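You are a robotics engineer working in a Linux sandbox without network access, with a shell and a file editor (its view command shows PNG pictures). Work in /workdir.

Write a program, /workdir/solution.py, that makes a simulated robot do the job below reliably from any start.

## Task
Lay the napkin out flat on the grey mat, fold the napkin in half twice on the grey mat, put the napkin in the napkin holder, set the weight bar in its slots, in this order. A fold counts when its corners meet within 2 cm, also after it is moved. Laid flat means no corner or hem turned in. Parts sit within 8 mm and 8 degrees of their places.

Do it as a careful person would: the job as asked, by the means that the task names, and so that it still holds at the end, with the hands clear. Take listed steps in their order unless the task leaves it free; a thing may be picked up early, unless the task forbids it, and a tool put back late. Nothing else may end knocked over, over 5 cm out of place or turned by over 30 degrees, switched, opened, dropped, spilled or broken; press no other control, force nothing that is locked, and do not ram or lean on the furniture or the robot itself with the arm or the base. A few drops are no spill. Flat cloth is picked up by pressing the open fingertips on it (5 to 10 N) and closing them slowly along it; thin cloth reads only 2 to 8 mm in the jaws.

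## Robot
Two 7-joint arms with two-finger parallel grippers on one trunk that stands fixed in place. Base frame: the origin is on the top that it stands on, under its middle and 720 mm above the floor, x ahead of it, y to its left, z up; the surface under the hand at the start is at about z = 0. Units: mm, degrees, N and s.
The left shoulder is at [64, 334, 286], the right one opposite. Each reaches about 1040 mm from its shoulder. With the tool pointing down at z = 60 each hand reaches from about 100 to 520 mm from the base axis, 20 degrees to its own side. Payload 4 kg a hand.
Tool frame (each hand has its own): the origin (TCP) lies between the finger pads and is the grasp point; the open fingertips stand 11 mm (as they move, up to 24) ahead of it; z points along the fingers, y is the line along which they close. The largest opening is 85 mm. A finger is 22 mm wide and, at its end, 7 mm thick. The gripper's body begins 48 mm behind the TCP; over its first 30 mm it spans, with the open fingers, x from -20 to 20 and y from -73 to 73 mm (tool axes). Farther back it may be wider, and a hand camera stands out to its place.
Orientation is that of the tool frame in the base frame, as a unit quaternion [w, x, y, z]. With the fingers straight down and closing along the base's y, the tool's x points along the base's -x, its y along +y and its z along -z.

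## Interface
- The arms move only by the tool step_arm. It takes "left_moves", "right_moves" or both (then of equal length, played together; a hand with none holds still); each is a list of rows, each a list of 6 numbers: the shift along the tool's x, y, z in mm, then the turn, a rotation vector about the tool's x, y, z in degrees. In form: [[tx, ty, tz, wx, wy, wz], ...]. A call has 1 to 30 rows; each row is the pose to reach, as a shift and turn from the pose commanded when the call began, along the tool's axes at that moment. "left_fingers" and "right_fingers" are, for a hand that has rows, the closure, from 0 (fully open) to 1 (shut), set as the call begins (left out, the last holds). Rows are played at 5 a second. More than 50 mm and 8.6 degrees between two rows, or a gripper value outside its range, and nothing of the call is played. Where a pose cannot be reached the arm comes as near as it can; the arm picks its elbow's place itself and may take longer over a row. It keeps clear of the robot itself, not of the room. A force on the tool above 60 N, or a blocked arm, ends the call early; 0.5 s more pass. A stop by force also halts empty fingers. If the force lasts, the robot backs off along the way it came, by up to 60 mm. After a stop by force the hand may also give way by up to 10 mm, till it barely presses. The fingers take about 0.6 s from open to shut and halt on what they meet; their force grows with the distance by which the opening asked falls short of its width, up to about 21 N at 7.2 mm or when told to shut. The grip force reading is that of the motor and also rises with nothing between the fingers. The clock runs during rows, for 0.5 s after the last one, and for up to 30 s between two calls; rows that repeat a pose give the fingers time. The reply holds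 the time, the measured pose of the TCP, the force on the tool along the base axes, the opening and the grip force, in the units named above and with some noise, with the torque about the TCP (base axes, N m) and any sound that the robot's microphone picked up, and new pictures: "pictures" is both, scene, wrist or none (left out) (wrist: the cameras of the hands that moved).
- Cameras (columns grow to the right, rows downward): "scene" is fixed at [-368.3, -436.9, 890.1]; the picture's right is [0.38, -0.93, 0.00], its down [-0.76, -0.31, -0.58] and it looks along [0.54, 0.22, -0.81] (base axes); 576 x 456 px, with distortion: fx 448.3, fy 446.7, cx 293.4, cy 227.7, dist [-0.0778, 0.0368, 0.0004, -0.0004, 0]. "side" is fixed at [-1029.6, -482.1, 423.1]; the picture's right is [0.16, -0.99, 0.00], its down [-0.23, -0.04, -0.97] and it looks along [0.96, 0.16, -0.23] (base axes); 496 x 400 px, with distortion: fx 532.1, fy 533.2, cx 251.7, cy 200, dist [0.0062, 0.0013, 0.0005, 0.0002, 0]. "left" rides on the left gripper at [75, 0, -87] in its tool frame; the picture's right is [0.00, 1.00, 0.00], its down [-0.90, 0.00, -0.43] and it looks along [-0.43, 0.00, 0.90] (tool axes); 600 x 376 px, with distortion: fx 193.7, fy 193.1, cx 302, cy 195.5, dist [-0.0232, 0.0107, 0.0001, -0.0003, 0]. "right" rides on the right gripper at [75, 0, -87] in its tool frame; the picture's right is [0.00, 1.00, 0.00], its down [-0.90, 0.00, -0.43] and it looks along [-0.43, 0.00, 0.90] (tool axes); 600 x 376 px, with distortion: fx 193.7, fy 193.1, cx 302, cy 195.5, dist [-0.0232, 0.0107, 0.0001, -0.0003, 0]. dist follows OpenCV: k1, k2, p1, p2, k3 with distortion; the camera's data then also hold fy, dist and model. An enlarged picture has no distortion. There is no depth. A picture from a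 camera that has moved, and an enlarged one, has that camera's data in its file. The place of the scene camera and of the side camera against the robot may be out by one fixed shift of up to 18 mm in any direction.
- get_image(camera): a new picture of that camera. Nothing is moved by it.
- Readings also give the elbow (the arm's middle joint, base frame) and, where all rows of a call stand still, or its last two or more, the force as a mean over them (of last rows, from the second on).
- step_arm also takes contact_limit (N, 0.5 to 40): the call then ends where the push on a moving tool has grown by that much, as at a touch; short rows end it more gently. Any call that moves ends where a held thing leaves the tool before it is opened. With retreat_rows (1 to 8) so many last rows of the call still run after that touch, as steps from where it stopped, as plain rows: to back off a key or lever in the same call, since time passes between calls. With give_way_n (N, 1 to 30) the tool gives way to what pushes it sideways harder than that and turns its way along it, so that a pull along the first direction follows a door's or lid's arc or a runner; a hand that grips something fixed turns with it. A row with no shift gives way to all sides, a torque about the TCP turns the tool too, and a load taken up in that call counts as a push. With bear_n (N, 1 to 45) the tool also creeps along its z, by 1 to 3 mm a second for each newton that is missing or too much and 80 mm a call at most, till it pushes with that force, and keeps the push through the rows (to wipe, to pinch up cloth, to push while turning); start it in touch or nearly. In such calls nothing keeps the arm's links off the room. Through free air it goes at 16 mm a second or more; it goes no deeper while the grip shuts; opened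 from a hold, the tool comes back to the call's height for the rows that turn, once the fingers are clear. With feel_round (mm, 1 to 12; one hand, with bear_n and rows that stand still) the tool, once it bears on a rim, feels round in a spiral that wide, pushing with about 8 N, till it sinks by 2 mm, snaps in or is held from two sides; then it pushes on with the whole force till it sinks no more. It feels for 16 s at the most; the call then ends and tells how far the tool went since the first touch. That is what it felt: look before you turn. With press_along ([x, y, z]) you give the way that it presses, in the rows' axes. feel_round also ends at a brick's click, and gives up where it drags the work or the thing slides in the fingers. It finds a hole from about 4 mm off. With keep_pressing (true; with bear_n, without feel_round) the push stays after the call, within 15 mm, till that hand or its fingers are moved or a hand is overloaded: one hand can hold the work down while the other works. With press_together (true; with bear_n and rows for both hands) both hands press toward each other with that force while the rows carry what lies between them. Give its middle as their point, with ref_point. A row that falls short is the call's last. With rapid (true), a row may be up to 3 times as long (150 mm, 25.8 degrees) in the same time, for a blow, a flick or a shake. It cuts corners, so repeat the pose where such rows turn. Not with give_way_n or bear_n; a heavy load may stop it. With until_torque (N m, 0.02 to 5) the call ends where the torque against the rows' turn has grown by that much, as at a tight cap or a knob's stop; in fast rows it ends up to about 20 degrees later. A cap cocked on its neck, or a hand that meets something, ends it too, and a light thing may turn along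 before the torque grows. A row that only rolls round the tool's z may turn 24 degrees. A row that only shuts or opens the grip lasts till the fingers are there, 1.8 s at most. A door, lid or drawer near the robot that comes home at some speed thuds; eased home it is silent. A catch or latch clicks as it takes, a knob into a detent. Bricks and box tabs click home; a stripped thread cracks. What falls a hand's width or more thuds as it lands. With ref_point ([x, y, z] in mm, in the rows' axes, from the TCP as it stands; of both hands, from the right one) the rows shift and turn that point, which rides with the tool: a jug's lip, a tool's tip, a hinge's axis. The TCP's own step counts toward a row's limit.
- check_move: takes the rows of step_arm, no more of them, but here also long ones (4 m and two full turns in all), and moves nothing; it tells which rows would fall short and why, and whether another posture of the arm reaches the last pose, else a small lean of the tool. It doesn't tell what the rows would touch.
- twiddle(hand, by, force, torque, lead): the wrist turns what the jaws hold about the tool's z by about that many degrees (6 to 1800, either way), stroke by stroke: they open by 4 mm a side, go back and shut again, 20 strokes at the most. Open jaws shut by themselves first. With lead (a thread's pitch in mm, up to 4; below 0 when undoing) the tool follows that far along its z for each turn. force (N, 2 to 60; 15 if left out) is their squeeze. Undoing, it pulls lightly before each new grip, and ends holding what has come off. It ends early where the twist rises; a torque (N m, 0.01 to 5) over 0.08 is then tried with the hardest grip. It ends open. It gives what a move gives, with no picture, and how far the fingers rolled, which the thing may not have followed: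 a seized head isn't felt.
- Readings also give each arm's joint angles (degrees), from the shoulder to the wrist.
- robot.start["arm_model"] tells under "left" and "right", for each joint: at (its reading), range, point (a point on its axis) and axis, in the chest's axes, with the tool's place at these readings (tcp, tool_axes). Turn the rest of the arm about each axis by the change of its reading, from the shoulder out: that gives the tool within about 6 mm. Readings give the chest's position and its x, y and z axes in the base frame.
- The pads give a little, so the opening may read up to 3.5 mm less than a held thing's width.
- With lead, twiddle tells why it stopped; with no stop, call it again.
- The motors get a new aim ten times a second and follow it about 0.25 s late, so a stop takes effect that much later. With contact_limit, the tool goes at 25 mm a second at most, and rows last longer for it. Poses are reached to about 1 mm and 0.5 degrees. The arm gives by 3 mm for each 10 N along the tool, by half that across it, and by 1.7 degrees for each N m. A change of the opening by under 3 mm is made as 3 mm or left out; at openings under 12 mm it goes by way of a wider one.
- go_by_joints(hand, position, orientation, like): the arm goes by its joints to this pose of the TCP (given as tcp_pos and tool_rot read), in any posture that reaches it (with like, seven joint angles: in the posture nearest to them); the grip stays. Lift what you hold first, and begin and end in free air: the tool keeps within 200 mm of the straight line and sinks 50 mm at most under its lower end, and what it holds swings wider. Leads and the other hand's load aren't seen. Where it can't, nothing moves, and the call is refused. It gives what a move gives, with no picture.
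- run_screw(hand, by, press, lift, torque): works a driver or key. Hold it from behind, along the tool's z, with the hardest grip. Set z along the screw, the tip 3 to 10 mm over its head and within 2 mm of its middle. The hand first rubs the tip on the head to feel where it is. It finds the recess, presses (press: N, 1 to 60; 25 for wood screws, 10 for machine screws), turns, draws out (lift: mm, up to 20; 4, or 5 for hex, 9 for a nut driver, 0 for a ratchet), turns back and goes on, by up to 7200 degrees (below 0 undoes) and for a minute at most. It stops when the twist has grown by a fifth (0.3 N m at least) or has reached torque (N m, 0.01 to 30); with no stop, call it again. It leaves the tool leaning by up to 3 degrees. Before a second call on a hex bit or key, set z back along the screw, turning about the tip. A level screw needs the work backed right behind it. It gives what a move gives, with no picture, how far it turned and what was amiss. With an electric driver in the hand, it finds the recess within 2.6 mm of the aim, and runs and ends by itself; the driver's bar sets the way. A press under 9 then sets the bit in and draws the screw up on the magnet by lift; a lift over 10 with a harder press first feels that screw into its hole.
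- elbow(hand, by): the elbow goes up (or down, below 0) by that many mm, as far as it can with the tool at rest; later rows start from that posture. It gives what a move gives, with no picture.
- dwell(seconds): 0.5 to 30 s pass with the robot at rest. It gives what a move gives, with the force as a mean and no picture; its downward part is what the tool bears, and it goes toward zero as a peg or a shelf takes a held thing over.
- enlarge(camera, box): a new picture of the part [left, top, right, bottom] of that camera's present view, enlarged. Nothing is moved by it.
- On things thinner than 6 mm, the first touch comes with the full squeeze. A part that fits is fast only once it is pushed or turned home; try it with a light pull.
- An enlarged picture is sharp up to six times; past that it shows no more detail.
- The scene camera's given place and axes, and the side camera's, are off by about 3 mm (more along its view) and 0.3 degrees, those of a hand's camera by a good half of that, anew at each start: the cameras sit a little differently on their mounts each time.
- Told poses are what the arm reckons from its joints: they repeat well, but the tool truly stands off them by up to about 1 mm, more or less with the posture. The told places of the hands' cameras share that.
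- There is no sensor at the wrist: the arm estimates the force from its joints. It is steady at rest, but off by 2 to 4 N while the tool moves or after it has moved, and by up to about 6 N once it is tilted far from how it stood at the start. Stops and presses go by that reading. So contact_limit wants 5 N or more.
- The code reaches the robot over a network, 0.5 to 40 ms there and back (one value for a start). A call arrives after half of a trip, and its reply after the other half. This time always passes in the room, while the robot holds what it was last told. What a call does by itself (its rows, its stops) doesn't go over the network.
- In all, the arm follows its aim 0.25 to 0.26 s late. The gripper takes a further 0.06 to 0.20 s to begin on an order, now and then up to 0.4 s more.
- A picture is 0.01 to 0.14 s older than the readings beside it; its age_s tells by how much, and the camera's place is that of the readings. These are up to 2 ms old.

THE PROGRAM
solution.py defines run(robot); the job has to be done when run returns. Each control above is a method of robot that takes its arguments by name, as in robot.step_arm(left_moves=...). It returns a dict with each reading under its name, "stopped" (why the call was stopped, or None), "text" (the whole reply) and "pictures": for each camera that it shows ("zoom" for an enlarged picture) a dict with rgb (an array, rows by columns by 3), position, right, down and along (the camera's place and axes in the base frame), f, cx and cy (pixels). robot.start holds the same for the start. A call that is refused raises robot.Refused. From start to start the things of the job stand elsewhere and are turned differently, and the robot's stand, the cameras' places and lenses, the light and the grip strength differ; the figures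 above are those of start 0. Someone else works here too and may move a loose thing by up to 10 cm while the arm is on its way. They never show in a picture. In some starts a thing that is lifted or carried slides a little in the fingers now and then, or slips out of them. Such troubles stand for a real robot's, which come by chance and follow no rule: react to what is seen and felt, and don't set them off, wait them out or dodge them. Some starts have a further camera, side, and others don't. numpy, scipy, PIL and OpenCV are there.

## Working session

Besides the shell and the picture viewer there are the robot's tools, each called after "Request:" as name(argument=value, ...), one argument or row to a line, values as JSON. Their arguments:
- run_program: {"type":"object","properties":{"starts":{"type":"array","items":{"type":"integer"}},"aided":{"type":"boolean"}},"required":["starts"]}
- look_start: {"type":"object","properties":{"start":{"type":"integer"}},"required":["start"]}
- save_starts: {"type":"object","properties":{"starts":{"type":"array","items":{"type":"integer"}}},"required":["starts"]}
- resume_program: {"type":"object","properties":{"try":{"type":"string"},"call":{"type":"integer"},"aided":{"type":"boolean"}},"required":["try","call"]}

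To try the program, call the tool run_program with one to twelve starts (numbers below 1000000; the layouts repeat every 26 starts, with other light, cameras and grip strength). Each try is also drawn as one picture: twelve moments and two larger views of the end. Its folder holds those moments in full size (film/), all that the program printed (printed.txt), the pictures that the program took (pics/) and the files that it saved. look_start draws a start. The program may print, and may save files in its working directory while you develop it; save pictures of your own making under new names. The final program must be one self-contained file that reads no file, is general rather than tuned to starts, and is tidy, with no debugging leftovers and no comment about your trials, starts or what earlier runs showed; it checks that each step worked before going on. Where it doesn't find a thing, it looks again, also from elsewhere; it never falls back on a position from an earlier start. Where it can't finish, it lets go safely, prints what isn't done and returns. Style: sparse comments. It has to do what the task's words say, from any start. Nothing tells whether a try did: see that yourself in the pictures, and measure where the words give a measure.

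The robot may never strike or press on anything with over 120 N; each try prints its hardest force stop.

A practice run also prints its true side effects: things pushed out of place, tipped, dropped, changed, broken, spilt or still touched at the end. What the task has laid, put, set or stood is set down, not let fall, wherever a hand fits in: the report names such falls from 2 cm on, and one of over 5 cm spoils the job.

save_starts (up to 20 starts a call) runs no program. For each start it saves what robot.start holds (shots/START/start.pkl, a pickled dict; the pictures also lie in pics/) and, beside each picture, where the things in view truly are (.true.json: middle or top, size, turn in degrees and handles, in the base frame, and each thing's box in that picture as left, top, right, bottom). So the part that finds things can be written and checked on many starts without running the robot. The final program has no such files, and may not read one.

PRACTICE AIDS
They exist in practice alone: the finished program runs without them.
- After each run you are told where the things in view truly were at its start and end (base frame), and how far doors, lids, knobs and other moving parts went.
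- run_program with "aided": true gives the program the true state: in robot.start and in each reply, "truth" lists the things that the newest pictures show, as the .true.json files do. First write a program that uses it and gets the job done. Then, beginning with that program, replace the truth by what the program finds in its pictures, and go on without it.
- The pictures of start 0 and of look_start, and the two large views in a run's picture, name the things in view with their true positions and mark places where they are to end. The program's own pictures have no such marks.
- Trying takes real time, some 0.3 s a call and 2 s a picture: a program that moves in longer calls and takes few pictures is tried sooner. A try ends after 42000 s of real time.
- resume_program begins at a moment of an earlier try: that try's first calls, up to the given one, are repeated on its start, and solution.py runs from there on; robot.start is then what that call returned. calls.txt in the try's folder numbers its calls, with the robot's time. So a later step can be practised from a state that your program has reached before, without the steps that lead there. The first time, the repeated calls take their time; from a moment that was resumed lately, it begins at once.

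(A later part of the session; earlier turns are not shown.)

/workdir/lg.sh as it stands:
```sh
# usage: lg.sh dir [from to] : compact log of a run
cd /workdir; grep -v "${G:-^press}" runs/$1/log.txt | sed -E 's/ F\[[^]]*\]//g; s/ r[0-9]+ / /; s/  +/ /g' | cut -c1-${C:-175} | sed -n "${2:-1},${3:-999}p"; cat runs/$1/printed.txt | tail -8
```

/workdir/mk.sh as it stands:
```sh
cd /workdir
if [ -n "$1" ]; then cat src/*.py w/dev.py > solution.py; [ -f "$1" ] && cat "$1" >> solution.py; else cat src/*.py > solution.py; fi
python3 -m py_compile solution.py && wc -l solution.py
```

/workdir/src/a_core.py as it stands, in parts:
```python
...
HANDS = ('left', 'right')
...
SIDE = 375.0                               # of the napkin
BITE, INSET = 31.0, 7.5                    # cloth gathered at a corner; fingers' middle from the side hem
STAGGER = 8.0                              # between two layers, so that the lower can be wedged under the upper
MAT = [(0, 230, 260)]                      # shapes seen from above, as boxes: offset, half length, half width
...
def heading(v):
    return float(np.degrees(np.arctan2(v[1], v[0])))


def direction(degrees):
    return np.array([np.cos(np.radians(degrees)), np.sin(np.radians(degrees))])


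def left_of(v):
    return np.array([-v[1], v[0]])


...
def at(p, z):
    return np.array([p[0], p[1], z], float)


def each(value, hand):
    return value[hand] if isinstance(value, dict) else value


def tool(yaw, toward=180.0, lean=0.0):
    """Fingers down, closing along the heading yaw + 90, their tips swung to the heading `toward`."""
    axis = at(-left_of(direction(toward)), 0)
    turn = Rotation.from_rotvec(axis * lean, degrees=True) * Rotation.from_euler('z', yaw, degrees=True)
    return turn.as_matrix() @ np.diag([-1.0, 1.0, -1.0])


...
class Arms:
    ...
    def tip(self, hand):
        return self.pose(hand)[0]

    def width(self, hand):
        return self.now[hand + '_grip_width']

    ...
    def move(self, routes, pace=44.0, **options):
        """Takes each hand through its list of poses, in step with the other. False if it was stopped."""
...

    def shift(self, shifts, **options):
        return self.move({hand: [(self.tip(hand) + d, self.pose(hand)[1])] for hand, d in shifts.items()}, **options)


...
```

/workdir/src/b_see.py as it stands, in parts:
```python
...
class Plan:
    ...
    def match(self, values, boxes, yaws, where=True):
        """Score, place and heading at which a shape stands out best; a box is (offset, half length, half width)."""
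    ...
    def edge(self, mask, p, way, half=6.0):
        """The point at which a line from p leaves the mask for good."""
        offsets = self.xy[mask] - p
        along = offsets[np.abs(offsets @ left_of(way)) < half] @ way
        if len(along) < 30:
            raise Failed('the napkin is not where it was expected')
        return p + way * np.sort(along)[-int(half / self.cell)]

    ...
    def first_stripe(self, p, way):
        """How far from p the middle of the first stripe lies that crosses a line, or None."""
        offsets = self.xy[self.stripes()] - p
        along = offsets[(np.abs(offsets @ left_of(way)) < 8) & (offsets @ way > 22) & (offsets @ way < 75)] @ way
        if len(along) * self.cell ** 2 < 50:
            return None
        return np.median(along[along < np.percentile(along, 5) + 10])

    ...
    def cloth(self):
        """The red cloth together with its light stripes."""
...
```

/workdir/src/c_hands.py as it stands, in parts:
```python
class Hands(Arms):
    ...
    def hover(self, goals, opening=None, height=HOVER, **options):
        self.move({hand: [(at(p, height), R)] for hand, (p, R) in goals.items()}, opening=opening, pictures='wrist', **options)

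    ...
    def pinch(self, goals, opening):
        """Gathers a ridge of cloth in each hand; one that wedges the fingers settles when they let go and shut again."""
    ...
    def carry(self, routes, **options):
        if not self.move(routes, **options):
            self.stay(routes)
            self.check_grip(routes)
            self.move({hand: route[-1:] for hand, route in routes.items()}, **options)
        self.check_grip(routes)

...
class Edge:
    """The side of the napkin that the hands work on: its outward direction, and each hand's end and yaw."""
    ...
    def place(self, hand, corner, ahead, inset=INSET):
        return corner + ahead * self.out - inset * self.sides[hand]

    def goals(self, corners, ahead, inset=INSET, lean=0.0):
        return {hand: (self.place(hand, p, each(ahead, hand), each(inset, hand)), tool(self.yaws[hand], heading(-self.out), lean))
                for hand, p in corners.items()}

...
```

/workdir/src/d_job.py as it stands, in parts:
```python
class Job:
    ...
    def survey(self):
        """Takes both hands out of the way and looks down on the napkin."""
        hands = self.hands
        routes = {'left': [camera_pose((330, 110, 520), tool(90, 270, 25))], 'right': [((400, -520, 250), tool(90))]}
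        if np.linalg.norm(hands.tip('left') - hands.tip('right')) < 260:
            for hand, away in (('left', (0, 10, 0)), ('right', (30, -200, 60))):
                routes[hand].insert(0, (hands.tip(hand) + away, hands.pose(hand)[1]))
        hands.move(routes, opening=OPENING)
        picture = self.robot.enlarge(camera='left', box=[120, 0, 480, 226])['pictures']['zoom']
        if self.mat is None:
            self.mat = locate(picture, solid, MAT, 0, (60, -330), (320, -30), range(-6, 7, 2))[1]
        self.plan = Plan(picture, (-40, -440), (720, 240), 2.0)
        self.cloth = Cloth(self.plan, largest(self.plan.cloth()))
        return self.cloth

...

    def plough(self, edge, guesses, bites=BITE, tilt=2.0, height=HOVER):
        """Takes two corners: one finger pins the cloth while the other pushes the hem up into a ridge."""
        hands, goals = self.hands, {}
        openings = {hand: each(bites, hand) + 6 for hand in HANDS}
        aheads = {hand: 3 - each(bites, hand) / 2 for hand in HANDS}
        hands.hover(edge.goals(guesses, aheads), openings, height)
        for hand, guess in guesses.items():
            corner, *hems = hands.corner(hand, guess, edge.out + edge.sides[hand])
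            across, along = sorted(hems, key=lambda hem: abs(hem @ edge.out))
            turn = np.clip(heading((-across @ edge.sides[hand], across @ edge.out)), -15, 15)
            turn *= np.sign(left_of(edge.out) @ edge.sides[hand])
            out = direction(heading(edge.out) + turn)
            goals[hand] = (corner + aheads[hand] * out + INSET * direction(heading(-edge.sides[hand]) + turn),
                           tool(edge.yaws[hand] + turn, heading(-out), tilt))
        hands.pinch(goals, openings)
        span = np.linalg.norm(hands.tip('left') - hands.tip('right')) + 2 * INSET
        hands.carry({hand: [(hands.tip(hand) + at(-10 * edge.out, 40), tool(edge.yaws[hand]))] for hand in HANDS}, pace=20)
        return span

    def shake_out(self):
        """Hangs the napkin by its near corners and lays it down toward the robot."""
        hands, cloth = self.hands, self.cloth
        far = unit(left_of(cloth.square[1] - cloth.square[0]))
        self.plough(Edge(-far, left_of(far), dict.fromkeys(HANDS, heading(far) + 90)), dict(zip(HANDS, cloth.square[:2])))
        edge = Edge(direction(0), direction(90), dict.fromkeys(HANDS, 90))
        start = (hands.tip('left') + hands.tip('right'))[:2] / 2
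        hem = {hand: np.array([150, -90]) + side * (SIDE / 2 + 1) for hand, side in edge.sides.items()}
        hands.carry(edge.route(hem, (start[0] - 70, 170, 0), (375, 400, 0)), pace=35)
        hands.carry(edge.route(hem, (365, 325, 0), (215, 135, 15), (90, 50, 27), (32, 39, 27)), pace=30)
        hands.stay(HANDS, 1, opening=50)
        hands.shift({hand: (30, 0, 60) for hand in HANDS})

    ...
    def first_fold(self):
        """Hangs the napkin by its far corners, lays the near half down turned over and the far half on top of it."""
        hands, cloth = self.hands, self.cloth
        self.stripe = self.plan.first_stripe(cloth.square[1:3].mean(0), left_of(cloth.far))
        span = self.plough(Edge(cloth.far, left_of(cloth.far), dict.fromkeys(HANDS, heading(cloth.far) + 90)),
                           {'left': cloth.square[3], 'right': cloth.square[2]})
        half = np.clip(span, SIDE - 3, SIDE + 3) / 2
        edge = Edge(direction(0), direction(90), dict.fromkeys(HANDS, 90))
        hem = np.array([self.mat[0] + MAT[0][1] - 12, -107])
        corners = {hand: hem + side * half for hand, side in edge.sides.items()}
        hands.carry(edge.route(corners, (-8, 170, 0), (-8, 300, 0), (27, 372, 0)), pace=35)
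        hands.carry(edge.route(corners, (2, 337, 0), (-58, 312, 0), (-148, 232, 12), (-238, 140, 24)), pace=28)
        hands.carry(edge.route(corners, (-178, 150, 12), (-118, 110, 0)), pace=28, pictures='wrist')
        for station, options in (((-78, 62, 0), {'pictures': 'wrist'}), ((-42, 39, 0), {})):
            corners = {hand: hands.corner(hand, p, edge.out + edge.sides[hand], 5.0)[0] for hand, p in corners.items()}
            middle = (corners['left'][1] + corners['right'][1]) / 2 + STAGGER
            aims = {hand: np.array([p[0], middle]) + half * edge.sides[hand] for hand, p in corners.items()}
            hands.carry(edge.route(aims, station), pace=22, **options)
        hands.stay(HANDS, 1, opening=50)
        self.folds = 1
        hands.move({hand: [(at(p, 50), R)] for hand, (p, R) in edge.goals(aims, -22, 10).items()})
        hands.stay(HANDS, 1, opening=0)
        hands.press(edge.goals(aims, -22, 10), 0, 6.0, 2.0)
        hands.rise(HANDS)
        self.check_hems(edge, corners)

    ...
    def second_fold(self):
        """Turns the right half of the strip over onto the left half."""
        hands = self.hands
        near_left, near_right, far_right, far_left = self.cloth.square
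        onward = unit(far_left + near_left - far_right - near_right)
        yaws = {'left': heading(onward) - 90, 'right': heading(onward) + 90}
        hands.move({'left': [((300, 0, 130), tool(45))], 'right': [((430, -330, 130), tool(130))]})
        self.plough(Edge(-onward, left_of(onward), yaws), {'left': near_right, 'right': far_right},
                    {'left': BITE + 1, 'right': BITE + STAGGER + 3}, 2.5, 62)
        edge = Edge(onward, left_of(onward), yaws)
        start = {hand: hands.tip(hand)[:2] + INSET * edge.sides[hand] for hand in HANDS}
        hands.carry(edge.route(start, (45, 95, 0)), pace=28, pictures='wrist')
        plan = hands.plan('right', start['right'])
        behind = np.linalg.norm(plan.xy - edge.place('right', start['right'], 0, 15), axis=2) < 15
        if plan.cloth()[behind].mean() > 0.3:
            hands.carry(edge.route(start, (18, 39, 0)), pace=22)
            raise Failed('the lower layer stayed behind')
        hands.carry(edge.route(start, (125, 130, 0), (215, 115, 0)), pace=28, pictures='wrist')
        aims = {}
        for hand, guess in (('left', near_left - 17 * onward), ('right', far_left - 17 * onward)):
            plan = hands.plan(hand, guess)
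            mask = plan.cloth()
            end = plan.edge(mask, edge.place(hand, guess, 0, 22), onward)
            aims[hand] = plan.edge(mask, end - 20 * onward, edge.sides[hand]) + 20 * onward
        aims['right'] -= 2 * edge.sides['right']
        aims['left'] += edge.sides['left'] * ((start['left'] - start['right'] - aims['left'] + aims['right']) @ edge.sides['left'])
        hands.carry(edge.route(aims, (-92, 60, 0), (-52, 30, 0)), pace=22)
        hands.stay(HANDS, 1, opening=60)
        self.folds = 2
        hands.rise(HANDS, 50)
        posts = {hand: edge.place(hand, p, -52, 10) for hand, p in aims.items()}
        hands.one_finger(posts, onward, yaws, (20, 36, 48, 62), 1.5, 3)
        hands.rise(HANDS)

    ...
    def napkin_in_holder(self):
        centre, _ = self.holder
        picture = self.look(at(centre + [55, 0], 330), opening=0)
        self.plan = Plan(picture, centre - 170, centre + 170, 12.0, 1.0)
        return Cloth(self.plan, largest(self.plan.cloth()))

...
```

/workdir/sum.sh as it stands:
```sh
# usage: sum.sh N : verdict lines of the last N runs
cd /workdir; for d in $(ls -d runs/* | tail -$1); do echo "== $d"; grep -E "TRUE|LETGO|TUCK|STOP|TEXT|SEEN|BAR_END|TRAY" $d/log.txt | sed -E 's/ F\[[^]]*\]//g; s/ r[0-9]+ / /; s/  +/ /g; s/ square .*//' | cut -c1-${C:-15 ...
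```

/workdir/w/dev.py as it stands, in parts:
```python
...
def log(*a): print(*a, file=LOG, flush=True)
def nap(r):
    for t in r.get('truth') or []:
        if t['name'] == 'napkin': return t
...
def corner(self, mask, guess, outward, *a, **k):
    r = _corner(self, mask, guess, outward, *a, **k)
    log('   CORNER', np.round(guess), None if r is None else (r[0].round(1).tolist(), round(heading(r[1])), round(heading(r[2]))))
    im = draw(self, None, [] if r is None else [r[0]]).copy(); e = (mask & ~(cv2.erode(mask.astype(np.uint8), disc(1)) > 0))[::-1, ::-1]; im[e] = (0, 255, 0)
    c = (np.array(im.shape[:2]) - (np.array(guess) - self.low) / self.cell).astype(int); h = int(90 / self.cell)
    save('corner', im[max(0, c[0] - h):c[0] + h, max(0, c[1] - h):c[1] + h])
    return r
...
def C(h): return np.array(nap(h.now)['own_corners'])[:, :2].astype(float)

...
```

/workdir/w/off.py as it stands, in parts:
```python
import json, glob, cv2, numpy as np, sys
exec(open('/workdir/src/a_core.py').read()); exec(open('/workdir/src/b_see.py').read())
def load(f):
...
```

```bash
cd /workdir && python3 - <<'E'
s=open('src/a_core.py').read()
s=s.replace("""    def shift(self, shifts, **options):""","""    def raise_elbows(self):
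        for hand in HANDS:
            if abs(self.now[hand + '_joint angles'][2]) > 55:
                self.now = self.robot.elbow(hand=hand, by=300)

    def shift(self, shifts, **options):""")
s=s.replace("STAGGER = 8.0 ","STAGGER = 9.5 ")
open('src/a_core.py','w').write(s)

s=open('src/c_hands.py').read()
s=s.replace("""        return {hand: (self.place(hand, p, each(ahead, hand), each(inset, hand)), tool(self.yaws[hand], heading(-self.out), lean))
""","""        return {hand: (self.place(hand, p, each(ahead, hand), each(inset, hand)), tool(self.yaws[hand], heading(-self.out), each(lean, hand)))
""")
open('src/c_hands.py','w').write(s)

s=open('src/d_job.py').read()
a=s.index("    def plough("); b=s.index("    def shake_out(")
s=s[:a]+'''    def plough(self, edge, goals, openings):
        """Takes two corners: one finger pins the cloth while the other pushes the hem up into a ridge."""
        hands = self.hands
        hands.pinch(goals, openings)
        span = np.linalg.norm(hands.tip('left') - hands.tip('right'))
        hands.carry({hand: [(hands.tip(hand) + at(-10 * edge.out, 40), tool(edge.yaws[hand]))] for hand in HANDS}, pace=20)
        return span

    def take_corners(self, edge, guesses):
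        hands, goals, ahead = self.hands, {}, 3 - BITE / 2
        hands.hover(edge.goals(guesses, ahead), BITE + 6)
        for hand, guess in guesses.items():
            corner, *hems = hands.corner(hand, guess, edge.out + edge.sides[hand])
            across, along = sorted(hems, key=lambda hem: abs(hem @ edge.out))
            turn = np.clip(heading((-across @ edge.sides[hand], across @ edge.out)), -15, 15)
            turn *= np.sign(left_of(edge.out) @ edge.sides[hand])
            out = direction(heading(edge.out) + turn)
            goals[hand] = (corner + ahead * out + INSET * direction(heading(-edge.sides[hand]) + turn),
                           tool(edge.yaws[hand] + turn, heading(-out), 2))
        return self.plough(edge, goals, BITE + 6) + 2 * INSET

    def outer_corner(self, hand, edge, guess, level=1.5):
        """The corner of all layers together, from the hems beside it."""
        plan = self.hands.plan(hand, guess, level)
        mask = plan.cloth()
        end = plan.edge(mask, edge.place(hand, guess, 0, 14), edge.out, 4)
        return plan.edge(mask, end - 18 * edge.out, edge.sides[hand]) + 18 * edge.out

    def take_end(self, edge, guesses):
        """Takes both layers at one end of the folded strip."""
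        hands = self.hands
        hands.hover(edge.goals(guesses, {'left': -10, 'right': -5}, 18, {'left': -8, 'right': 0}), 70, 62)
        corners = {hand: self.outer_corner(hand, edge, p, level) for (hand, p), level in zip(guesses.items(), (4, 1.5))}
        stripe = hands.plan('right', corners['right']).first_stripe(edge.place('right', corners['right'], 0, 14), -edge.out)
        stagger = STAGGER if stripe is None or self.stripe is None else stripe - self.stripe
        bites = {'left': BITE + 1, 'right': np.clip(stagger + 32.5, 40, 43)}
        goals = edge.goals(corners, {hand: 3 - bite / 2 for hand, bite in bites.items()}, {'left': INSET, 'right': 10}, 2.5)
        openings = {hand: bite + 6 for hand, bite in bites.items()}
        hands.move({hand: [(at(p, 30), R)] for hand, (p, R) in goals.items()}, opening=openings)
        self.plough(edge, goals, openings)

'''+s[b:]
s=s.replace("self.plough(Edge(-far,","self.take_corners(Edge(-far,")
s=s.replace("""        span = self.plough(Edge(cloth.far, left_of(cloth.far), dict.fromkeys(HANDS, heading(cloth.far) + 90)),
                           {'left': cloth.square[3], 'right': cloth.square[2]})
        half = np.clip(span, SIDE - 3, SIDE + 3) / 2""","""        span = self.take_corners(Edge(cloth.far, left_of(cloth.far), dict.fromkeys(HANDS, heading(cloth.far) + 90)),
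                                 {'left': cloth.square[3], 'right': cloth.square[2]})
        half = np.clip(span + 3, SIDE, SIDE + 5) / 2""")
s=s.replace("((-42, 39, 0), {})","(({'left': -38, 'right': -43}, 39, 0), {})")
s=s.replace("""        self.plough(Edge(-onward, left_of(onward), yaws), {'left': near_right, 'right': far_right},
                    {'left': BITE + 1, 'right': BITE + STAGGER + 3}, 2.5, 62)
""","""        self.take_end(Edge(-onward, left_of(onward), yaws), {'left': near_right, 'right': far_right})
""")
s=s.replace("""        aims = {}
        for hand, guess in (('left', near_left - 17 * onward), ('right', far_left - 17 * onward)):
            plan = hands.plan(hand, guess)
            mask = plan.cloth()
            end = plan.edge(mask, edge.place(hand, guess, 0, 22), onward)
            aims[hand] = plan.edge(mask, end - 20 * onward, edge.sides[hand]) + 20 * onward
        aims['right'] -= 2 * edge.sides['right']
""","""        aims = {hand: self.outer_corner(hand, edge, guess - 17 * onward) for hand, guess in zip(HANDS, (near_left, far_left))}
""")
s=s.replace("(-92, 60, 0), (-52, 30, 0))","(-88, 60, 0), (-48, 30, 0))").replace("edge.place(hand, p, -52, 10)","edge.place(hand, p, -48, 10)")
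s=s.replace("""        hands = self.hands
        routes = {'left': [camera_pose""","""        hands = self.hands
        hands.raise_elbows()
        routes = {'left': [camera_pose""")
s=s.replace("""        hands.move({'left': [((300, 0, 130), tool(45))], 'right': [((430, -330, 130), tool(130))]})
""","""        hands.move({'left': [((300, 0, 130), tool(45))], 'right': [((430, -330, 130), tool(130))]})
""")
open('src/d_job.py','w').write(s)
E
cat >> w/dev.py <<'E'
_pl = Job.plough
def plough_(self, edge, goals, openings):
    if self.folds == 1 and nap(self.hands.now):
        c = C(self.hands); p, R = goals['right']; o = openings['right']
        face = p - edge.out * o / 2
        log('   GRIP2 lower %.1f top %.1f insets %.1f %.1f' % (*[(c[i] - face) @ edge.out for i in (1, 2)], *[(c[i] - p) @ edge.sides['right'] for i in (1, 2)]), 'bite %.1f' % (o - 6))
    r = _pl(self, edge, goals, openings)
    if self.folds == 1 and nap(self.hands.now):
        c = np.array(nap(self.hands.now)['own_corners'], float) - self.hands.tip('right')
        log('   HELD2 w %.1f %.1f' % (self.hands.width('left'), self.hands.width('right')), c[1:3].round().astype(int).tolist())
    return r
Job.plough = plough_
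E
cat > w/e1.py <<'E'
ELB = True
def nxt(self, _n=Job.next_step):
    if self.stowed:
        self.napkin_in_holder(); self.done = True
    else: _n(self)
Job.next_step = nxt
E
cat > st.sh <<'E'
# usage: st.sh N : fold statistics of the last N runs
cd /workdir; python3 - $1 <<'P'
import sys,glob,re,json,numpy as np
for d in sorted(glob.glob('runs/*'))[-int(sys.argv[1]):]:
    L=open(d+'/log.txt').read().split('\n'); out=[]; last=None
    for l in L:
        m=re.search(r'TRUE folds (\d).* top ([\d.]+) mid (\[.*?\]) .*spread ([\d.]+) (\[\[.*)',l)
        if m:
            c=np.array(json.loads(m[5])); f=int(m[1]); s=None
            if f==1: s='F1 L%s R%s'%((c[3]-c[0])[:2].tolist(),(c[2]-c[1])[:2].tolist())
            if f==2: s='F2 %s top%.0f %s'%(m[4],float(m[2]),(c[1:]-c[0]).tolist())+(' mid'+m[3].replace('.0','') if json.loads(m[3])[1]<-400 else '')
            if s and s!=last: out.append(s.replace(', ',',')); last=s
        elif re.search('GRIP2|HELD2|LETGO|TUCK',l): out.append(re.sub(' +',' ',l.strip()).replace(', ',',')[:70])
        elif 'STOP' in l: out.append('STOP '+l.split()[0]+l.split('STOP')[1][:40])
    print(d[5:],'|',' | '.join(out))
P
E
sh mk.sh w/e1.py
```

```text
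996 solution.py
```

Request:
run_program(
  starts=[1,2,3,4,5,6,7,8,9,10,11,12],
  aided=true,
)

```text
start 1: the program ran to its end; ended at 141 s after 82 calls; force stops 0; side effects: none; picture: runs/117_start1/film.png
truly, at the start (base frame, mm): napkin middle [239.0, -159.0, 11.0], its own corners [[129.0, 10.0, 8.0], [87.0, -256.0, 1.0], [210.0, -273.0, 13.0], [341.0, -21.0, 1.0]], 53% lying open; grey mat top [182.0, -180.0, 0.0], turned -90.0 degrees; napkin holder top [100.0, -580.0, 4.0], turned -90.0 degrees; weight bar middle [267.0, -630.0, 17.0], turned 90.0 degrees; napkin holder middle [100.0, -580.0, 21.0], turned -90.0 degrees
truly, at the end (base frame, mm): napkin middle [315.0, -111.0, 2.0], its own corners [[407.0, 75.0, 1.0], [405.0, -300.0, 2.0], [408.0, -290.0, 2.0], [399.0, 85.0, 2.0]], 51% lying open; grey mat top [182.0, -180.0, 0.0], turned -90.0 degrees; napkin holder top [100.0, -580.0, 4.0], turned -90.0 degrees; weight bar middle [267.0, -630.0, 17.0], turned 90.0 degrees; napkin holder middle [100.0, -580.0, 21.0], turned -90.0 degrees; fittings case leaflet middle [404.0, -480.0, -172.0], turned -90.0 degrees
an arm could not reach its place
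an arm could not reach its place
an arm could not reach its place

start 2: the program crashed; ended at 129 s after 78 calls; force stops 0; side effects: nh napkin is still touched; picture: runs/117_start2/film.png
truly, at the start (base frame, mm): napkin middle [209.0, -63.0, 10.0], its own corners [[65.0, 79.0, 1.0], [72.0, -196.0, 1.0], [211.0, -198.0, 12.0], [352.0, 112.0, 24.0]], 56% lying open; grey mat top [182.0, -180.0, 0.0], turned -90.0 degrees; napkin holder top [100.0, -580.0, 4.0], turned -90.0 degrees; weight bar middle [273.0, -563.0, 17.0], turned -83.0 degrees; napkin holder middle [100.0, -580.0, 21.0], turned -90.0 degrees
truly, at the end (base frame, mm): napkin middle [330.0, -45.0, 15.0], its own corners [[417.0, 60.0, 1.0], [412.0, -38.0, 66.0], [416.0, -38.0, 71.0], [416.0, 65.0, 1.0]], 26% lying open; grey mat top [182.0, -180.0, 0.0], turned -90.0 degrees; napkin holder top [100.0, -580.0, 4.0], turned -90.0 degrees; weight bar middle [273.0, -563.0, 17.0], turned -83.0 degrees; plate rack leaflet middle [404.0, 120.0, -172.0], turned -90.0 degrees
an arm could not reach its place
Traceback (most recent call last):
  File "solution.py", line 833, in run
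    job.next_step()
    ~~~~~~~~~~~~~^^
  File "solution.py", line 995, in nxt
    else: _n(self)
          ~~^^^^^^
  File "solution.py", line 812, in next_step
    self.second_fold()
    ~~~~~~~~~~~~~~~~^^
  File "solution.py", line 695, in second_fold
    hands.carry(edge.route(aims, (-88, 60, 0), (-48, 30, 0)), pace=22)
    ~~~~~~~~~~~^^^^^^^^^^^^^^^^^^^^^^^^^^^^^^^^^^^^^^^^^^^^^^^^^^^^^^^
  File "solution.py", line 463, in carry
    if not self.move(routes, **options):
           ~~~~~~~~~^^^^^^^^^^^^^^^^^^^
  File "solution.py", line 147, in move
    raise Failed('an arm could not reach its place')
<run_path>.Failed: an arm could not reach its place

During handling of the above exception, another exception occurred:

Traceback (most recent call last):
  File "solution.py", line 836, in run
    job.let_go()
    ~~~~~~~~~~^^
  File "solution.py", line 957, in lg_
    log('   LETGO', sys.exc_info()[1]); snap(self, 'letgo', 'scene'); return _lg(self)
                                                                             ~~~^^^^^^
  File "solution.py", line 798, in let_go
    hands.rise(holding, 30, contact_limit=8.0)
    ~~~~~~~~~~^^^^^^^^^^^^^^^^^^^^^^^^^^^^^^^^
  File "solution.py", line 422, in rise
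    self.move({hand: [(at(self.tip(hand), height), self.pose(hand)[1])] for hand in hands}, **options)
    ~~~~~~~~~^^^^^^^^^^^^^^^^^^^^^^^^^^^^^^^^^^^^^^^^^^^^^^^^^^^^^^^^^^^^^^^^^^^^^^^^^^^^^^^^^^^^^^^^^
  File "solution.py", line 147, in move
    raise Failed('an arm could not reach its place')
<run_path>.Failed: an arm could not reach its place

start 3: the program ran to its end; ended at 162 s after 97 calls; force stops 0; side effects: none; picture: runs/117_start3/film.png
truly, at the start (base frame, mm): napkin middle [221.0, -142.0, 11.0], its own corners [[81.0, -4.0, 1.0], [103.0, -277.0, 1.0], [221.0, -274.0, 2.0], [278.0, 8.0, 2.0]], 53% lying open; napkin holder top [100.0, -580.0, 4.0], turned -90.0 degrees; weight bar middle [293.0, -529.0, 17.0], turned -82.0 degrees
truly, at the end (base frame, mm): napkin middle [89.0, -580.0, 8.0], its own corners [[179.0, -672.0, 6.0], [160.0, -669.0, 13.0], [178.0, -667.0, 12.0], [180.0, -673.0, 6.0]], 26% lying open; grey mat top [182.0, -180.0, 0.0], turned -90.0 degrees; napkin holder top [100.0, -580.0, 4.0], turned -90.0 degrees; weight bar middle [293.0, -529.0, 17.0], turned -82.0 degrees; napkin holder middle [100.0, -580.0, 21.0], turned -90.0 degrees

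start 4: the program ran to its end; ended at 172 s after 102 calls; force stops 0; side effects: none; picture: runs/117_start4/film.png
truly, at the start (base frame, mm): napkin middle [215.0, -120.0, 10.0], its own corners [[74.0, 35.0, 1.0], [73.0, -244.0, 1.0], [212.0, -250.0, 13.0], [299.0, 17.0, 2.0]], 57% lying open; grey mat top [182.0, -180.0, 0.0], turned -90.0 degrees; napkin holder top [100.0, -580.0, 4.0], turned -90.0 degrees; weight bar middle [283.0, -641.0, 17.0], turned 79.0 degrees; napkin holder middle [100.0, -580.0, 21.0], turned -90.0 degrees
truly, at the end (base frame, mm): napkin middle [90.0, -569.0, 9.0], its own corners [[187.0, -653.0, 8.0], [167.0, -639.0, 14.0], [190.0, -643.0, 13.0], [186.0, -655.0, 8.0]], 26% lying open; grey mat top [182.0, -180.0, 0.0], turned -90.0 degrees; napkin holder top [100.0, -580.0, 4.0], turned -90.0 degrees; weight bar middle [283.0, -641.0, 17.0], turned 79.0 degrees; napkin holder middle [100.0, -580.0, 21.0], turned -90.0 degrees

start 5: the program ran to its end; ended at 161 s after 92 calls; force stops 0; side effects: none; picture: runs/117_start5/film.png
truly, at the start (base frame, mm): napkin middle [235.0, -65.0, 12.0], its own corners [[85.0, 71.0, 14.0], [97.0, -201.0, 1.0], [256.0, -192.0, 2.0], [367.0, 108.0, 3.0]], 56% lying open; grey mat top [182.0, -130.0, 0.0], turned -90.0 degrees; napkin holder top [100.0, -530.0, 4.0], turned -90.0 degrees; weight bar middle [296.0, -474.0, 17.0], turned -77.0 degrees; napkin holder middle [100.0, -530.0, 21.0], turned -90.0 degrees
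truly, at the end (base frame, mm): napkin middle [92.0, -528.0, 8.0], its own corners [[185.0, -618.0, 5.0], [164.0, -597.0, 22.0], [183.0, -609.0, 8.0], [189.0, -614.0, 5.0]], 26% lying open; grey mat top [182.0, -130.0, 0.0], turned -90.0 degrees; napkin holder top [100.0, -530.0, 4.0], turned -90.0 degrees; weight bar middle [296.0, -474.0, 17.0], turned -77.0 degrees; napkin holder middle [100.0, -530.0, 21.0], turned -90.0 degrees

start 6: the program ran to its end; ended at 155 s after 95 calls; force stops 0; side effects: none; picture: runs/117_start6/film.png
truly, at the start (base frame, mm): napkin middle [223.0, -140.0, 10.0], its own corners [[77.0, 4.0, 1.0], [87.0, -268.0, 1.0], [228.0, -286.0, 1.0], [293.0, 24.0, 1.0]], 55% lying open; grey mat top [182.0, -180.0, 0.0], turned -90.0 degrees; napkin holder top [100.0, -580.0, 4.0], turned -90.0 degrees; weight bar middle [298.0, -495.0, 17.0], turned -94.0 degrees
truly, at the end (base frame, mm): napkin middle [94.0, -578.0, 9.0], its own corners [[184.0, -668.0, 5.0], [164.0, -658.0, 19.0], [176.0, -667.0, 17.0], [189.0, -669.0, 6.0]], 25% lying open; grey mat top [182.0, -180.0, 0.0], turned -90.0 degrees; napkin holder top [100.0, -580.0, 4.0], turned -90.0 degrees; weight bar middle [298.0, -495.0, 17.0], turned -94.0 degrees; napkin holder middle [100.0, -580.0, 21.0], turned -90.0 degrees

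start 7: the program ran to its end; ended at 155 s after 87 calls; force stops 0; side effects: none; picture: runs/117_start7/film.png
truly, at the start (base frame, mm): napkin middle [267.0, -108.0, 11.0], its own corners [[80.0, -24.0, 1.0], [197.0, -272.0, 1.0], [341.0, -230.0, 4.0], [317.0, 104.0, 4.0]], 58% lying open; grey mat top [182.0, -180.0, 0.0], turned -90.0 degrees; napkin holder top [100.0, -580.0, 4.0], turned -90.0 degrees; weight bar middle [271.0, -450.0, 17.0], turned -79.0 degrees
truly, at the end (base frame, mm): napkin middle [240.0, -100.0, 1.0], its own corners [[57.0, 94.0, 1.0], [42.0, -279.0, 1.0], [415.0, -288.0, 1.0], [430.0, 86.0, 2.0]], 98% lying open; grey mat top [182.0, -180.0, 0.0], turned -90.0 degrees; napkin holder top [100.0, -580.0, 4.0], turned -90.0 degrees; weight bar middle [271.0, -450.0, 17.0], turned -79.0 degrees; plate rack leaflet middle [404.0, 120.0, -172.0], turned -90.0 degrees; fittings case leaflet middle [404.0, -480.0, -172.0], turned -90.0 degrees; napkin holder middle [100.0, -580.0, 21.0], turned -90.0 degrees
an arm could not reach its place
an arm could not reach its place
an arm could not reach its place

start 8: the program ran to its end; ended at 181 s after 104 calls; force stops 0; side effects: none; picture: runs/117_start8/film.png
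truly, at the start (base frame, mm): napkin middle [208.0, -118.0, 11.0], its own corners [[108.0, 52.0, 1.0], [57.0, -217.0, 1.0], [187.0, -249.0, 6.0], [298.0, 14.0, 1.0]], 52% lying open; grey mat top [182.0, -180.0, 0.0], turned -90.0 degrees; napkin holder top [100.0, -580.0, 4.0], turned -90.0 degrees; weight bar middle [275.0, -477.0, 17.0], turned -91.0 degrees; napkin holder middle [100.0, -580.0, 21.0], turned -90.0 degrees
truly, at the end (base frame, mm): napkin middle [91.0, -581.0, 8.0], its own corners [[187.0, -670.0, 5.0], [168.0, -662.0, 15.0], [187.0, -659.0, 10.0], [188.0, -667.0, 7.0]], 25% lying open; grey mat top [182.0, -180.0, 0.0], turned -90.0 degrees; napkin holder top [100.0, -580.0, 4.0], turned -90.0 degrees; weight bar middle [275.0, -477.0, 17.0], turned -91.0 degrees; napkin holder middle [100.0, -580.0, 21.0], turned -90.0 degrees

start 9: the program ran to its end; ended at 94 s after 59 calls; force stops 0; side effects: none; picture: runs/117_start9/film.png
truly, at the start (base frame, mm): napkin middle [263.0, -126.0, 12.0], its own corners [[169.0, 49.0, 1.0], [106.0, -214.0, 1.0], [229.0, -245.0, 19.0], [394.0, 11.0, 32.0]], 51% lying open; grey mat top [182.0, -180.0, 0.0], turned -90.0 degrees; napkin holder top [100.0, -580.0, 4.0], turned -90.0 degrees; weight bar middle [274.0, -534.0, 17.0], turned -89.0 degrees; napkin holder middle [100.0, -580.0, 21.0], turned -90.0 degrees
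truly, at the end (base frame, mm): napkin middle [253.0, -96.0, 1.0], its own corners [[71.0, 99.0, 1.0], [59.0, -277.0, 1.0], [418.0, -282.0, 1.0], [442.0, 89.0, 1.0]], 98% lying open; grey mat top [182.0, -180.0, 0.0], turned -90.0 degrees; napkin holder top [100.0, -580.0, 4.0], turned -90.0 degrees; weight bar middle [274.0, -534.0, 17.0], turned -89.0 degrees; plate rack leaflet middle [404.0, 120.0, -172.0], turned -90.0 degrees; fittings case leaflet middle [404.0, -480.0, -172.0], turned -90.0 degrees; display turntable leaflet middle [604.0, -180.0, -172.0], turned -90.0 degrees; napkin holder middle [100.0, -580.0, 21.0], turned -90.0 degrees
the fingers are empty
an arm could not reach its place
an arm could not reach its place

start 10: the program ran to its end; ended at 163 s after 92 calls; force stops 0; side effects: none; picture: runs/117_start10/film.png
truly, at the start (base frame, mm): napkin middle [213.0, -107.0, 10.0], its own corners [[58.0, 20.0, 1.0], [100.0, -248.0, 1.0], [217.0, -226.0, 25.0], [264.0, 46.0, 2.0]], 54% lying open; grey mat top [182.0, -180.0, 0.0], turned -90.0 degrees; napkin holder top [100.0, -580.0, 4.0], turned -90.0 degrees; weight bar middle [275.0, -670.0, 17.0], turned 80.0 degrees; napkin holder middle [100.0, -580.0, 21.0], turned -90.0 degrees
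truly, at the end (base frame, mm): napkin middle [87.0, -575.0, 8.0], its own corners [[181.0, -663.0, 7.0], [116.0, -654.0, 10.0], [184.0, -655.0, 14.0], [184.0, -661.0, 8.0]], 26% lying open; grey mat top [182.0, -180.0, 0.0], turned -90.0 degrees; napkin holder top [100.0, -580.0, 4.0], turned -90.0 degrees; weight bar middle [275.0, -670.0, 17.0], turned 80.0 degrees; napkin holder middle [100.0, -580.0, 21.0], turned -90.0 degrees

start 11: the program ran to its end; ended at 128 s after 78 calls; force stops 0; side effects: none; picture: runs/117_start11/film.png
truly, at the start (base frame, mm): napkin middle [199.0, -152.0, 10.0], its own corners [[139.0, 38.0, 1.0], [30.0, -213.0, 1.0], [144.0, -271.0, 18.0], [402.0, -52.0, 21.0]], 54% lying open; grey mat top [182.0, -180.0, 0.0], turned -90.0 degrees; napkin holder top [100.0, -580.0, 4.0], turned -90.0 degrees; weight bar middle [298.0, -572.0, 17.0], turned -77.0 degrees
truly, at the end (base frame, mm): napkin middle [470.0, -28.0, 1.0], its own corners [[282.0, 160.0, 1.0], [280.0, -215.0, 1.0], [647.0, -210.0, 1.0], [653.0, 162.0, 2.0]], 99% lying open; grey mat top [182.0, -180.0, 0.0], turned -90.0 degrees; napkin holder top [100.0, -580.0, 4.0], turned -90.0 degrees; weight bar middle [298.0, -572.0, 17.0], turned -77.0 degrees; napkin holder middle [100.0, -580.0, 21.0], turned -90.0 degrees
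the fingers are empty
an arm was stopped: stopped in row 7 (left hand): the arm was blocked (upper arm on something outside); the commanded pose is now the measured one
an arm was stopped: stopped in row 9 (left hand): the arm was blocked; the commanded pose is now the measured one

start 12: the program ran to its end; ended at 209 s after 129 calls; force stops 0; side effects: none; picture: runs/117_start12/film.png
truly, at the start (base frame, mm): napkin middle [193.0, -150.0, 11.0], its own corners [[129.0, 37.0, 1.0], [25.0, -216.0, 1.0], [153.0, -303.0, 2.0], [294.0, -48.0, 3.0]], 53% lying open; grey mat top [182.0, -180.0, 0.0], turned -90.0 degrees; napkin holder top [100.0, -580.0, 4.0], turned -90.0 degrees; weight bar middle [278.0, -510.0, 17.0], turned 93.0 degrees; napkin holder middle [100.0, -580.0, 21.0], turned -90.0 degrees
truly, at the end (base frame, mm): napkin middle [93.0, -584.0, 8.0], its own corners [[188.0, -683.0, 5.0], [162.0, -664.0, 18.0], [180.0, -668.0, 16.0], [180.0, -683.0, 6.0]], 27% lying open; grey mat top [182.0, -180.0, 0.0], turned -90.0 degrees; napkin holder top [100.0, -580.0, 4.0], turned -90.0 degrees; weight bar middle [278.0, -510.0, 17.0], turned 93.0 degrees; napkin holder middle [100.0, -580.0, 21.0], turned -90.0 degrees
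the fingers are empty
```

```bash
cd /workdir; sh st.sh 12
```

```text
117_start1 | F1 L[-8,10] R[3,10] | LETGO an arm could not reach its place | LETGO an arm could not reach its place | LETGO an arm could not reach its place
117_start10 | F1 L[-6,12] R[10,14] | GRIP2 lower 43.2 top 29.5 insets -0.3 10.1 bite 43.0 | HELD2 w 2.4 2.4 [[-5,0,1],[6,1,27]] | F2 62.0 top36 [[-5,-57,4],[-3,-43,26],[-4,5,3]] | F2 68.4 top41 [[-65,9,3],[3,8,7],[3,2,1]] mid[87,-575,8]
117_start11 | LETGO the fingers are empty | STOP hover:13  7 (left hand): the arm was blocked (up | LETGO an arm was stopped: stopped in row 7 (left hand): the arm was bl | STOP survey:13  9 (left hand): the arm was blocked; th | LETGO an arm was stopped: stopped in row 9 (left hand): the arm was bl
117_start12 | LETGO the fingers are empty | F1 L[-1,4] R[4,11] | GRIP2 lower 42.6 top 31.6 insets 4.4 8.4 bite 41.6 | HELD2 w 2.0 3.2 [[0,0,-1],[6,-1,3]] | F2 28.7 top33 [[-23,-10,14],[-15,2,11],[-2,2,1]] | F2 34.7 top38 [[-26,19,13],[-8,15,11],[-8,0,1]] mid[93,-584,8]
117_start2 | F1 L[-3,9] R[3,2] | GRIP2 lower 36.3 top 34.4 insets 7.7 10.7 bite 40.0 | HELD2 w 2.9 3.2 [[1,-1,-1],[5,-1,4]] | LETGO an arm could not reach its place
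117_start3 | F1 L[-1,6] R[4,7] | GRIP2 lower 41.6 top 34.7 insets 4.0 8.1 bite 40.9 | HELD2 w 1.6 2.0 [[-10,-15,-4],[0,-1,24]] | F2 12.6 top41 [[2,-8,6],[1,3,6],[1,3,0]] | F2 21.6 top44 [[-19,3,7],[-1,5,6],[1,-1,0]] mid[89,-580,8]
117_start4 | F1 L[-2,5] R[3,8] | GRIP2 lower 39.8 top 31.8 insets 7.6 10.6 bite 40.0 | HELD2 w 2.0 2.0 [[-8,-12,-3],[-7,0,27]] | F2 22.3 top30 [[-11,-12,8],[-1,7,2],[2,0,0]] | F2 25.6 top45 [[-20,14,6],[3,10,5],[-1,-2,0]] mid[90,-569,9]
117_start5 | F1 L[-4,7] R[4,10] | GRIP2 lower 43.4 top 33.4 insets 5.8 9.9 bite 41.8 | HELD2 w 2.1 2.4 [[-22,-8,-4],[8,0,29]] | F2 62.0 top36 [[-20,-55,4],[-8,-30,27],[-5,5,0]] | F2 34.7 top40 [[-21,21,17],[-2,9,3],[4,4,0]] mid[92,-528,8]
117_start6 | F1 L[-7,10] R[-13,14] | GRIP2 lower 44.7 top 30.4 insets 10.2 -2.5 bite 43.0 | HELD2 w 1.7 2.4 [[-1,-1,0],[-13,-1,10]] | F2 37.5 top30 [[-15,-21,23],[-14,-10,9],[1,4,0]] | F2 30.2 top33 [[-20,10,14],[-8,1,12],[5,-1,1]] mid[94,-578,9]
117_start7 | LETGO an arm could not reach its place | LETGO an arm could not reach its place | LETGO an arm could not reach its place
117_start8 | F1 L[-6,4] R[2,9] | GRIP2 lower 44.8 top 35.8 insets 6.2 8.0 bite 42.0 | HELD2 w 2.4 2.1 [[-2,-1,-3],[-3,0,26]] | F2 16.2 top31 [[-4,-5,10],[-5,9,2],[-4,4,0]] | F2 22.9 top38 [[-19,8,10],[0,11,5],[1,3,2]] mid[91,-581,8]
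117_start9 | LETGO the fingers are empty | LETGO an arm could not reach its place | LETGO an arm could not reach its place
```

```bash
cd /workdir; cat > w/rel.py <<'E'
import sys,re,json,numpy as np
L=open('/workdir/runs/%s/log.txt'%sys.argv[1]).read().split('\n'); on=False
for l in L:
    if re.search(sys.argv[2],l): on=True
    m=re.match(r'(\S+) .*l(\[.*?\]) F.*? w([\d.]+) r(\[.*?\]) F(\[.*?\]) w([\d.]+).*\| (\[\[.*\]\]) (\S+) (\S+)',l)
    if on and m and not m[1].startswith('press'):
        c=np.array(json.loads(m[7])); print('%-14s r%s w%s'%(m[1],m[4],m[6]),str(c[0].tolist()).replace(' ',''),str((c[1:]-c[0]).tolist()).replace(' ',''),m[9])
E
for s in 3 8 4; do python3 w/rel.py 117_start$s 'TRUE folds 2' | tail -n +3 | head -9; echo; done; ls runs/117_start8 | tail -12
```

```text
put_away:12    r[380,-400,201] w0.0 [405,67,1] [[2,-8,6],[1,3,6],[1,3,0]] 41.0
hover:12       r[326,-106,109] w30.8 [405,67,1] [[2,-8,6],[1,3,6],[1,3,0]] 41.0
pinch:1        r[326,-111,2] w2.8 [405,59,1] [[-1,-17,7],[-2,0,7],[1,3,0]] 54.0
put_away:5     r[328,-181,88] w2.8 [400,-59,1] [[-1,-18,7],[-3,-1,7],[1,3,0]] 111.0
put_away:16    r[367,-603,89] w2.8 [495,-547,1] [[-11,-13,7],[-3,2,8],[2,2,0]] 111.0
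put_away:18    r[17,-583,27] w2.8 [179,-672,6] [[-19,3,7],[-1,5,6],[1,-1,0]] 74.0
put_away:1     r[17,-583,27] w44.4 [179,-672,6] [[-19,3,7],[-1,5,6],[1,-1,0]] 44.0
rise:2         r[18,-583,110] w44.4 [179,-672,6] [[-19,3,7],[-1,5,6],[1,-1,0]] 44.0
look:12        r[173,-583,198] w0.0 [179,-672,6] [[-19,3,7],[-1,5,6],[1,-1,0]] 44.0

put_away:12    r[380,-400,199] w0.0 [406,63,1] [[-4,-5,10],[-5,9,2],[-4,4,0]] 31.0
hover:12       r[306,-100,111] w30.9 [406,63,1] [[-4,-5,10],[-5,9,2],[-4,4,0]] 31.0
pinch:1        r[307,-102,2] w3.3 [405,59,1] [[-8,-16,11],[-7,5,4],[-4,3,0]] 46.0
put_away:5     r[302,-172,87] w2.7 [395,-55,1] [[-11,-20,11],[-10,4,4],[-4,3,0]] 106.0
put_away:16    r[370,-604,91] w2.7 [493,-536,1] [[-15,-12,11],[-8,8,4],[-3,5,0]] 107.0
put_away:18    r[20,-584,27] w2.7 [187,-670,5] [[-19,9,10],[0,11,5],[0,3,2]] 61.0
put_away:1     r[20,-584,27] w44.1 [187,-670,5] [[-19,8,10],[0,11,5],[1,3,2]] 38.0
rise:2         r[19,-583,110] w44.1 [187,-670,5] [[-19,8,10],[0,11,5],[1,3,2]] 38.0
look:12        r[177,-584,198] w0.0 [187,-670,5] [[-19,8,10],[0,11,5],[1,3,2]] 38.0

put_away:12    r[379,-401,200] w0.0 [423,47,1] [[-11,-12,8],[-1,7,2],[2,0,0]] 30.0
hover:12       r[322,-113,110] w30.8 [423,47,1] [[-11,-12,8],[-1,7,2],[2,0,0]] 30.0
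pinch:1        r[322,-122,2] w2.8 [422,38,1] [[-16,-20,8],[-4,4,4],[2,-1,0]] 50.0
put_away:5     r[316,-190,86] w2.4 [405,-79,1] [[-19,-22,8],[-7,1,4],[2,-1,0]] 111.0
put_away:16    r[369,-601,90] w2.4 [485,-529,1] [[-23,-13,8],[-6,4,4],[2,-2,0]] 107.0
put_away:18    r[19,-579,27] w2.0 [187,-653,8] [[-20,15,6],[4,10,5],[-1,-2,0]] 69.0
put_away:1     r[17,-580,27] w44.0 [187,-653,8] [[-20,14,6],[3,10,5],[-1,-2,0]] 45.0
rise:2         r[17,-580,110] w44.0 [187,-653,8] [[-20,14,6],[3,10,5],[-1,-2,0]] 45.0
look:12        r[175,-581,198] w0.0 [187,-653,8] [[-20,14,6],[3,10,5],[-1,-2,0]] 45.0

s09_corner.png
s10_corner.png
s11_corner.png
s12_corner.png
s13_corner.png
s14_corner.png
s15_left.png
s16_right.png
s17_survey.png
s18_survey.png
s19_tray.png
solution.py
```

```bash
cd /workdir && for s in 9 11 12; do echo "== $s"; sh lg.sh 117_start$s | grep -v "SEEN\|CORNER\|SHEAR\|STRIPE" | sed -E 's/ E\[[^ ]*//' | awk '/LETGO/{if(!n++){for(i=NR-4;i<NR;i++)print a[i]; k=NR}} {a[NR]=$0} k&&NR<k+6{print}' | cut -c1-160; done; for s in 1 7 2; do echo "== $s"; sh lg.sh 117_start$s | grep -B1 -m1 -A1 "TEXT" | cut -c1-200; done
```

```text
== 9
survey:13 t66.5 l[330,131,388] w85.1 r[399,-519,250] w85.1 | [[52,94,1],[40,-277,1],[412,-284,1],[425,93,4]] 0.99 5.0
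 TRUE folds 0 open 0.99 top 5.0 mid [237.0, -96.0, 1.0] d03 373 d12 372 spread 534.0 [[52,94,1],[40,-277,1],[412,-284,1],[425,93,4]]
hover:8 t68.7 l[412,88,75] w36.6 r[399,-274,75] w36.6 | [[52,94,1],[40,-277,1],[412,-284,1],[425,93,4]] 0.99 5.0
pinch:1 t73.8 l[413,87,1] w1.5 r[404,-278,1] w0.0 | [[71,99,1],[59,-279,1],[403,-282,0],[413,91,1]] 0.95 15.0
 LETGO the fingers are empty
rise:1 t75.5 l[412,88,27] w1.5 r[404,-278,1] w0.0 | [[71,99,1],[60,-277,1],[403,-282,0],[412,92,27]] 0.94 40.0
let_go:1 t76.6 l[413,88,27] w50.3 r[404,-278,1] w0.0 | [[71,99,1],[59,-277,1],[403,-282,0],[442,89,1]] 0.98 9.0
let_go:3 t77.7 l[413,88,110] w50.3 r[403,-278,108] w0.0 | [[71,99,1],[59,-277,1],[418,-282,1],[442,89,1]] 0.98 9.0
survey:7 t82.4 l[331,130,388] w85.1 r[400,-520,249] w85.1 | [[71,99,1],[59,-277,1],[418,-282,1],[442,89,1]] 0.98 9.0
 TRUE folds 0 open 0.98 top 9.0 mid [253.0, -96.0, 1.0] d03 371 d12 359 spread 529.8 [[71,99,1],[59,-277,1],[418,-282,1],[442,89,1]]
== 11
survey:13 t69.8 l[332,129,387] w85.0 r[400,-520,250] w85.0 | [[50,94,1],[38,-280,1],[412,-283,1],[423,91,1]] 0.98 5.0
 TRUE folds 0 open 0.98 top 5.0 mid [235.0, -98.0, 1.0] d03 373 d12 374 spread 534.7 [[50,94,1],[38,-280,1],[412,-283,1],[423,91,1]]
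hover:8 t72.3 l[411,87,75] w36.8 r[399,-273,74] w36.4 | [[50,94,1],[38,-280,1],[412,-283,1],[423,91,1]] 0.98 5.0
pinch:1 t76.4 l[413,82,1] w0.0 r[400,-277,1] w1.8 | [[61,95,1],[55,-283,1],[400,-279,1],[415,84,0]] 0.96 14.0
 LETGO the fingers are empty
rise:1 t78.1 l[413,82,1] w0.0 r[400,-278,27] w1.8 | [[62,94,1],[56,-284,1],[400,-279,26],[415,84,0]] 0.96 40.0
let_go:1 t79.5 l[413,82,1] w0.0 r[400,-278,27] w50.0 | [[62,94,1],[56,-284,1],[429,-277,1],[415,84,0]] 0.98 12.0
let_go:3 t80.7 l[413,84,105] w0.0 r[401,-278,110] w50.0 | [[62,94,1],[56,-284,1],[429,-277,1],[428,88,1]] 0.98 10.0
survey:7 t82.8 l[331,131,388] w85.0 r[400,-520,250] w85.0 | [[62,94,1],[56,-284,1],[429,-277,1],[428,88,1]] 0.98 10.0
 TRUE folds 0 open 0.98 top 10.0 mid [249.0, -97.0, 1.0] d03 366 d12 373 spread 526.1 [[62,94,1],[56,-284,1],[429,-277,1],[428,88,1]]
== 12
survey:13 t69.0 l[330,132,388] w85.2 r[401,-519,249] w84.8 | [[55,97,1],[48,-275,1],[419,-278,1],[429,99,2]] 0.98 5.0
 TRUE folds 0 open 0.98 top 5.0 mid [242.0, -92.0, 1.0] d03 374 d12 371 spread 533.9 [[55,97,1],[48,-275,1],[419,-278,1],[429,99,2]]
hover:8 t71.2 l[415,92,75] w37.6 r[401,-271,76] w37.2 | [[55,97,1],[48,-275,1],[419,-278,1],[429,99,2]] 0.98 5.0
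pinch:1 t74.8 l[419,91,1] w0.0 r[407,-267,1] w2.0 | [[72,102,1],[65,-277,1],[407,-271,1],[421,93,0]] 0.96 13.0
 LETGO the fingers are empty
rise:1 t76.5 l[419,91,1] w0.0 r[407,-267,26] w2.0 | [[72,102,1],[65,-277,1],[407,-272,26],[421,93,0]] 0.95 38.0
let_go:1 t78.0 l[419,91,1] w0.0 r[406,-268,27] w50.0 | [[71,102,1],[65,-277,1],[435,-265,1],[421,93,0]] 0.98 7.0
let_go:3 t79.2 l[418,92,107] w0.0 r[407,-267,111] w50.0 | [[71,102,1],[65,-277,1],[435,-265,1],[432,98,1]] 0.98 10.0
survey:7 t81.4 l[331,130,388] w85.2 r[401,-520,250] w84.8 | [[71,102,1],[65,-277,1],[435,-265,1],[432,98,1]] 0.98 10.0
 TRUE folds 0 open 0.98 top 10.0 mid [257.0, -89.0, 1.0] d03 361 d12 370 spread 524.7 [[71,102,1],[65,-277,1],[435,-265,1],[432,98,1]]
== 1
take_end:2 t110.1 l[237,-295,45] w38.5 r[394,-282,30] w47.2 E[225,9,501][299,-484,597] | [[407,75,1],[405,-300,2],[408,-290,2],[399,85,2]] 0.51 17.0
 TEXT left hand out of reach, approached as far as the arm can: row 2 (row 2: the arm would meet the other arm; short by 16.0 mm and 5.0 degrees)
 LETGO an arm could not reach its place
== 7
hover:12 t138.5 l[392,70,101] w0.0 r[390,-292,95] w0.0 E[301,303,630][206,-324,681] | [[57,94,1],[42,-279,1],[415,-288,1],[430,86,2]] 0.98 5.0
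 TEXT right hand out of reach, approached as far as the arm can: row 11 (row 11: joint 1, 7 at its end (1 is at the shoulder); short by 11.0 mm and 3.0 degrees)
 LETGO an arm could not reach its place
== 2
second_fold:6 t127.7 l[248,-40,78] w2.9 r[410,-37,88] w3.2 E[287,197,615][440,-349,467] | [[417,60,1],[411,-38,87],[416,-38,92],[416,65,1]] 0.26 103.0
 TEXT right hand out of reach, approached as far as the arm can: row 2 (row 2: joint 1 at its end (1 is at the shoulder); short by 12.0 mm and 0.0 degrees)
 LETGO an arm could not reach its place
```

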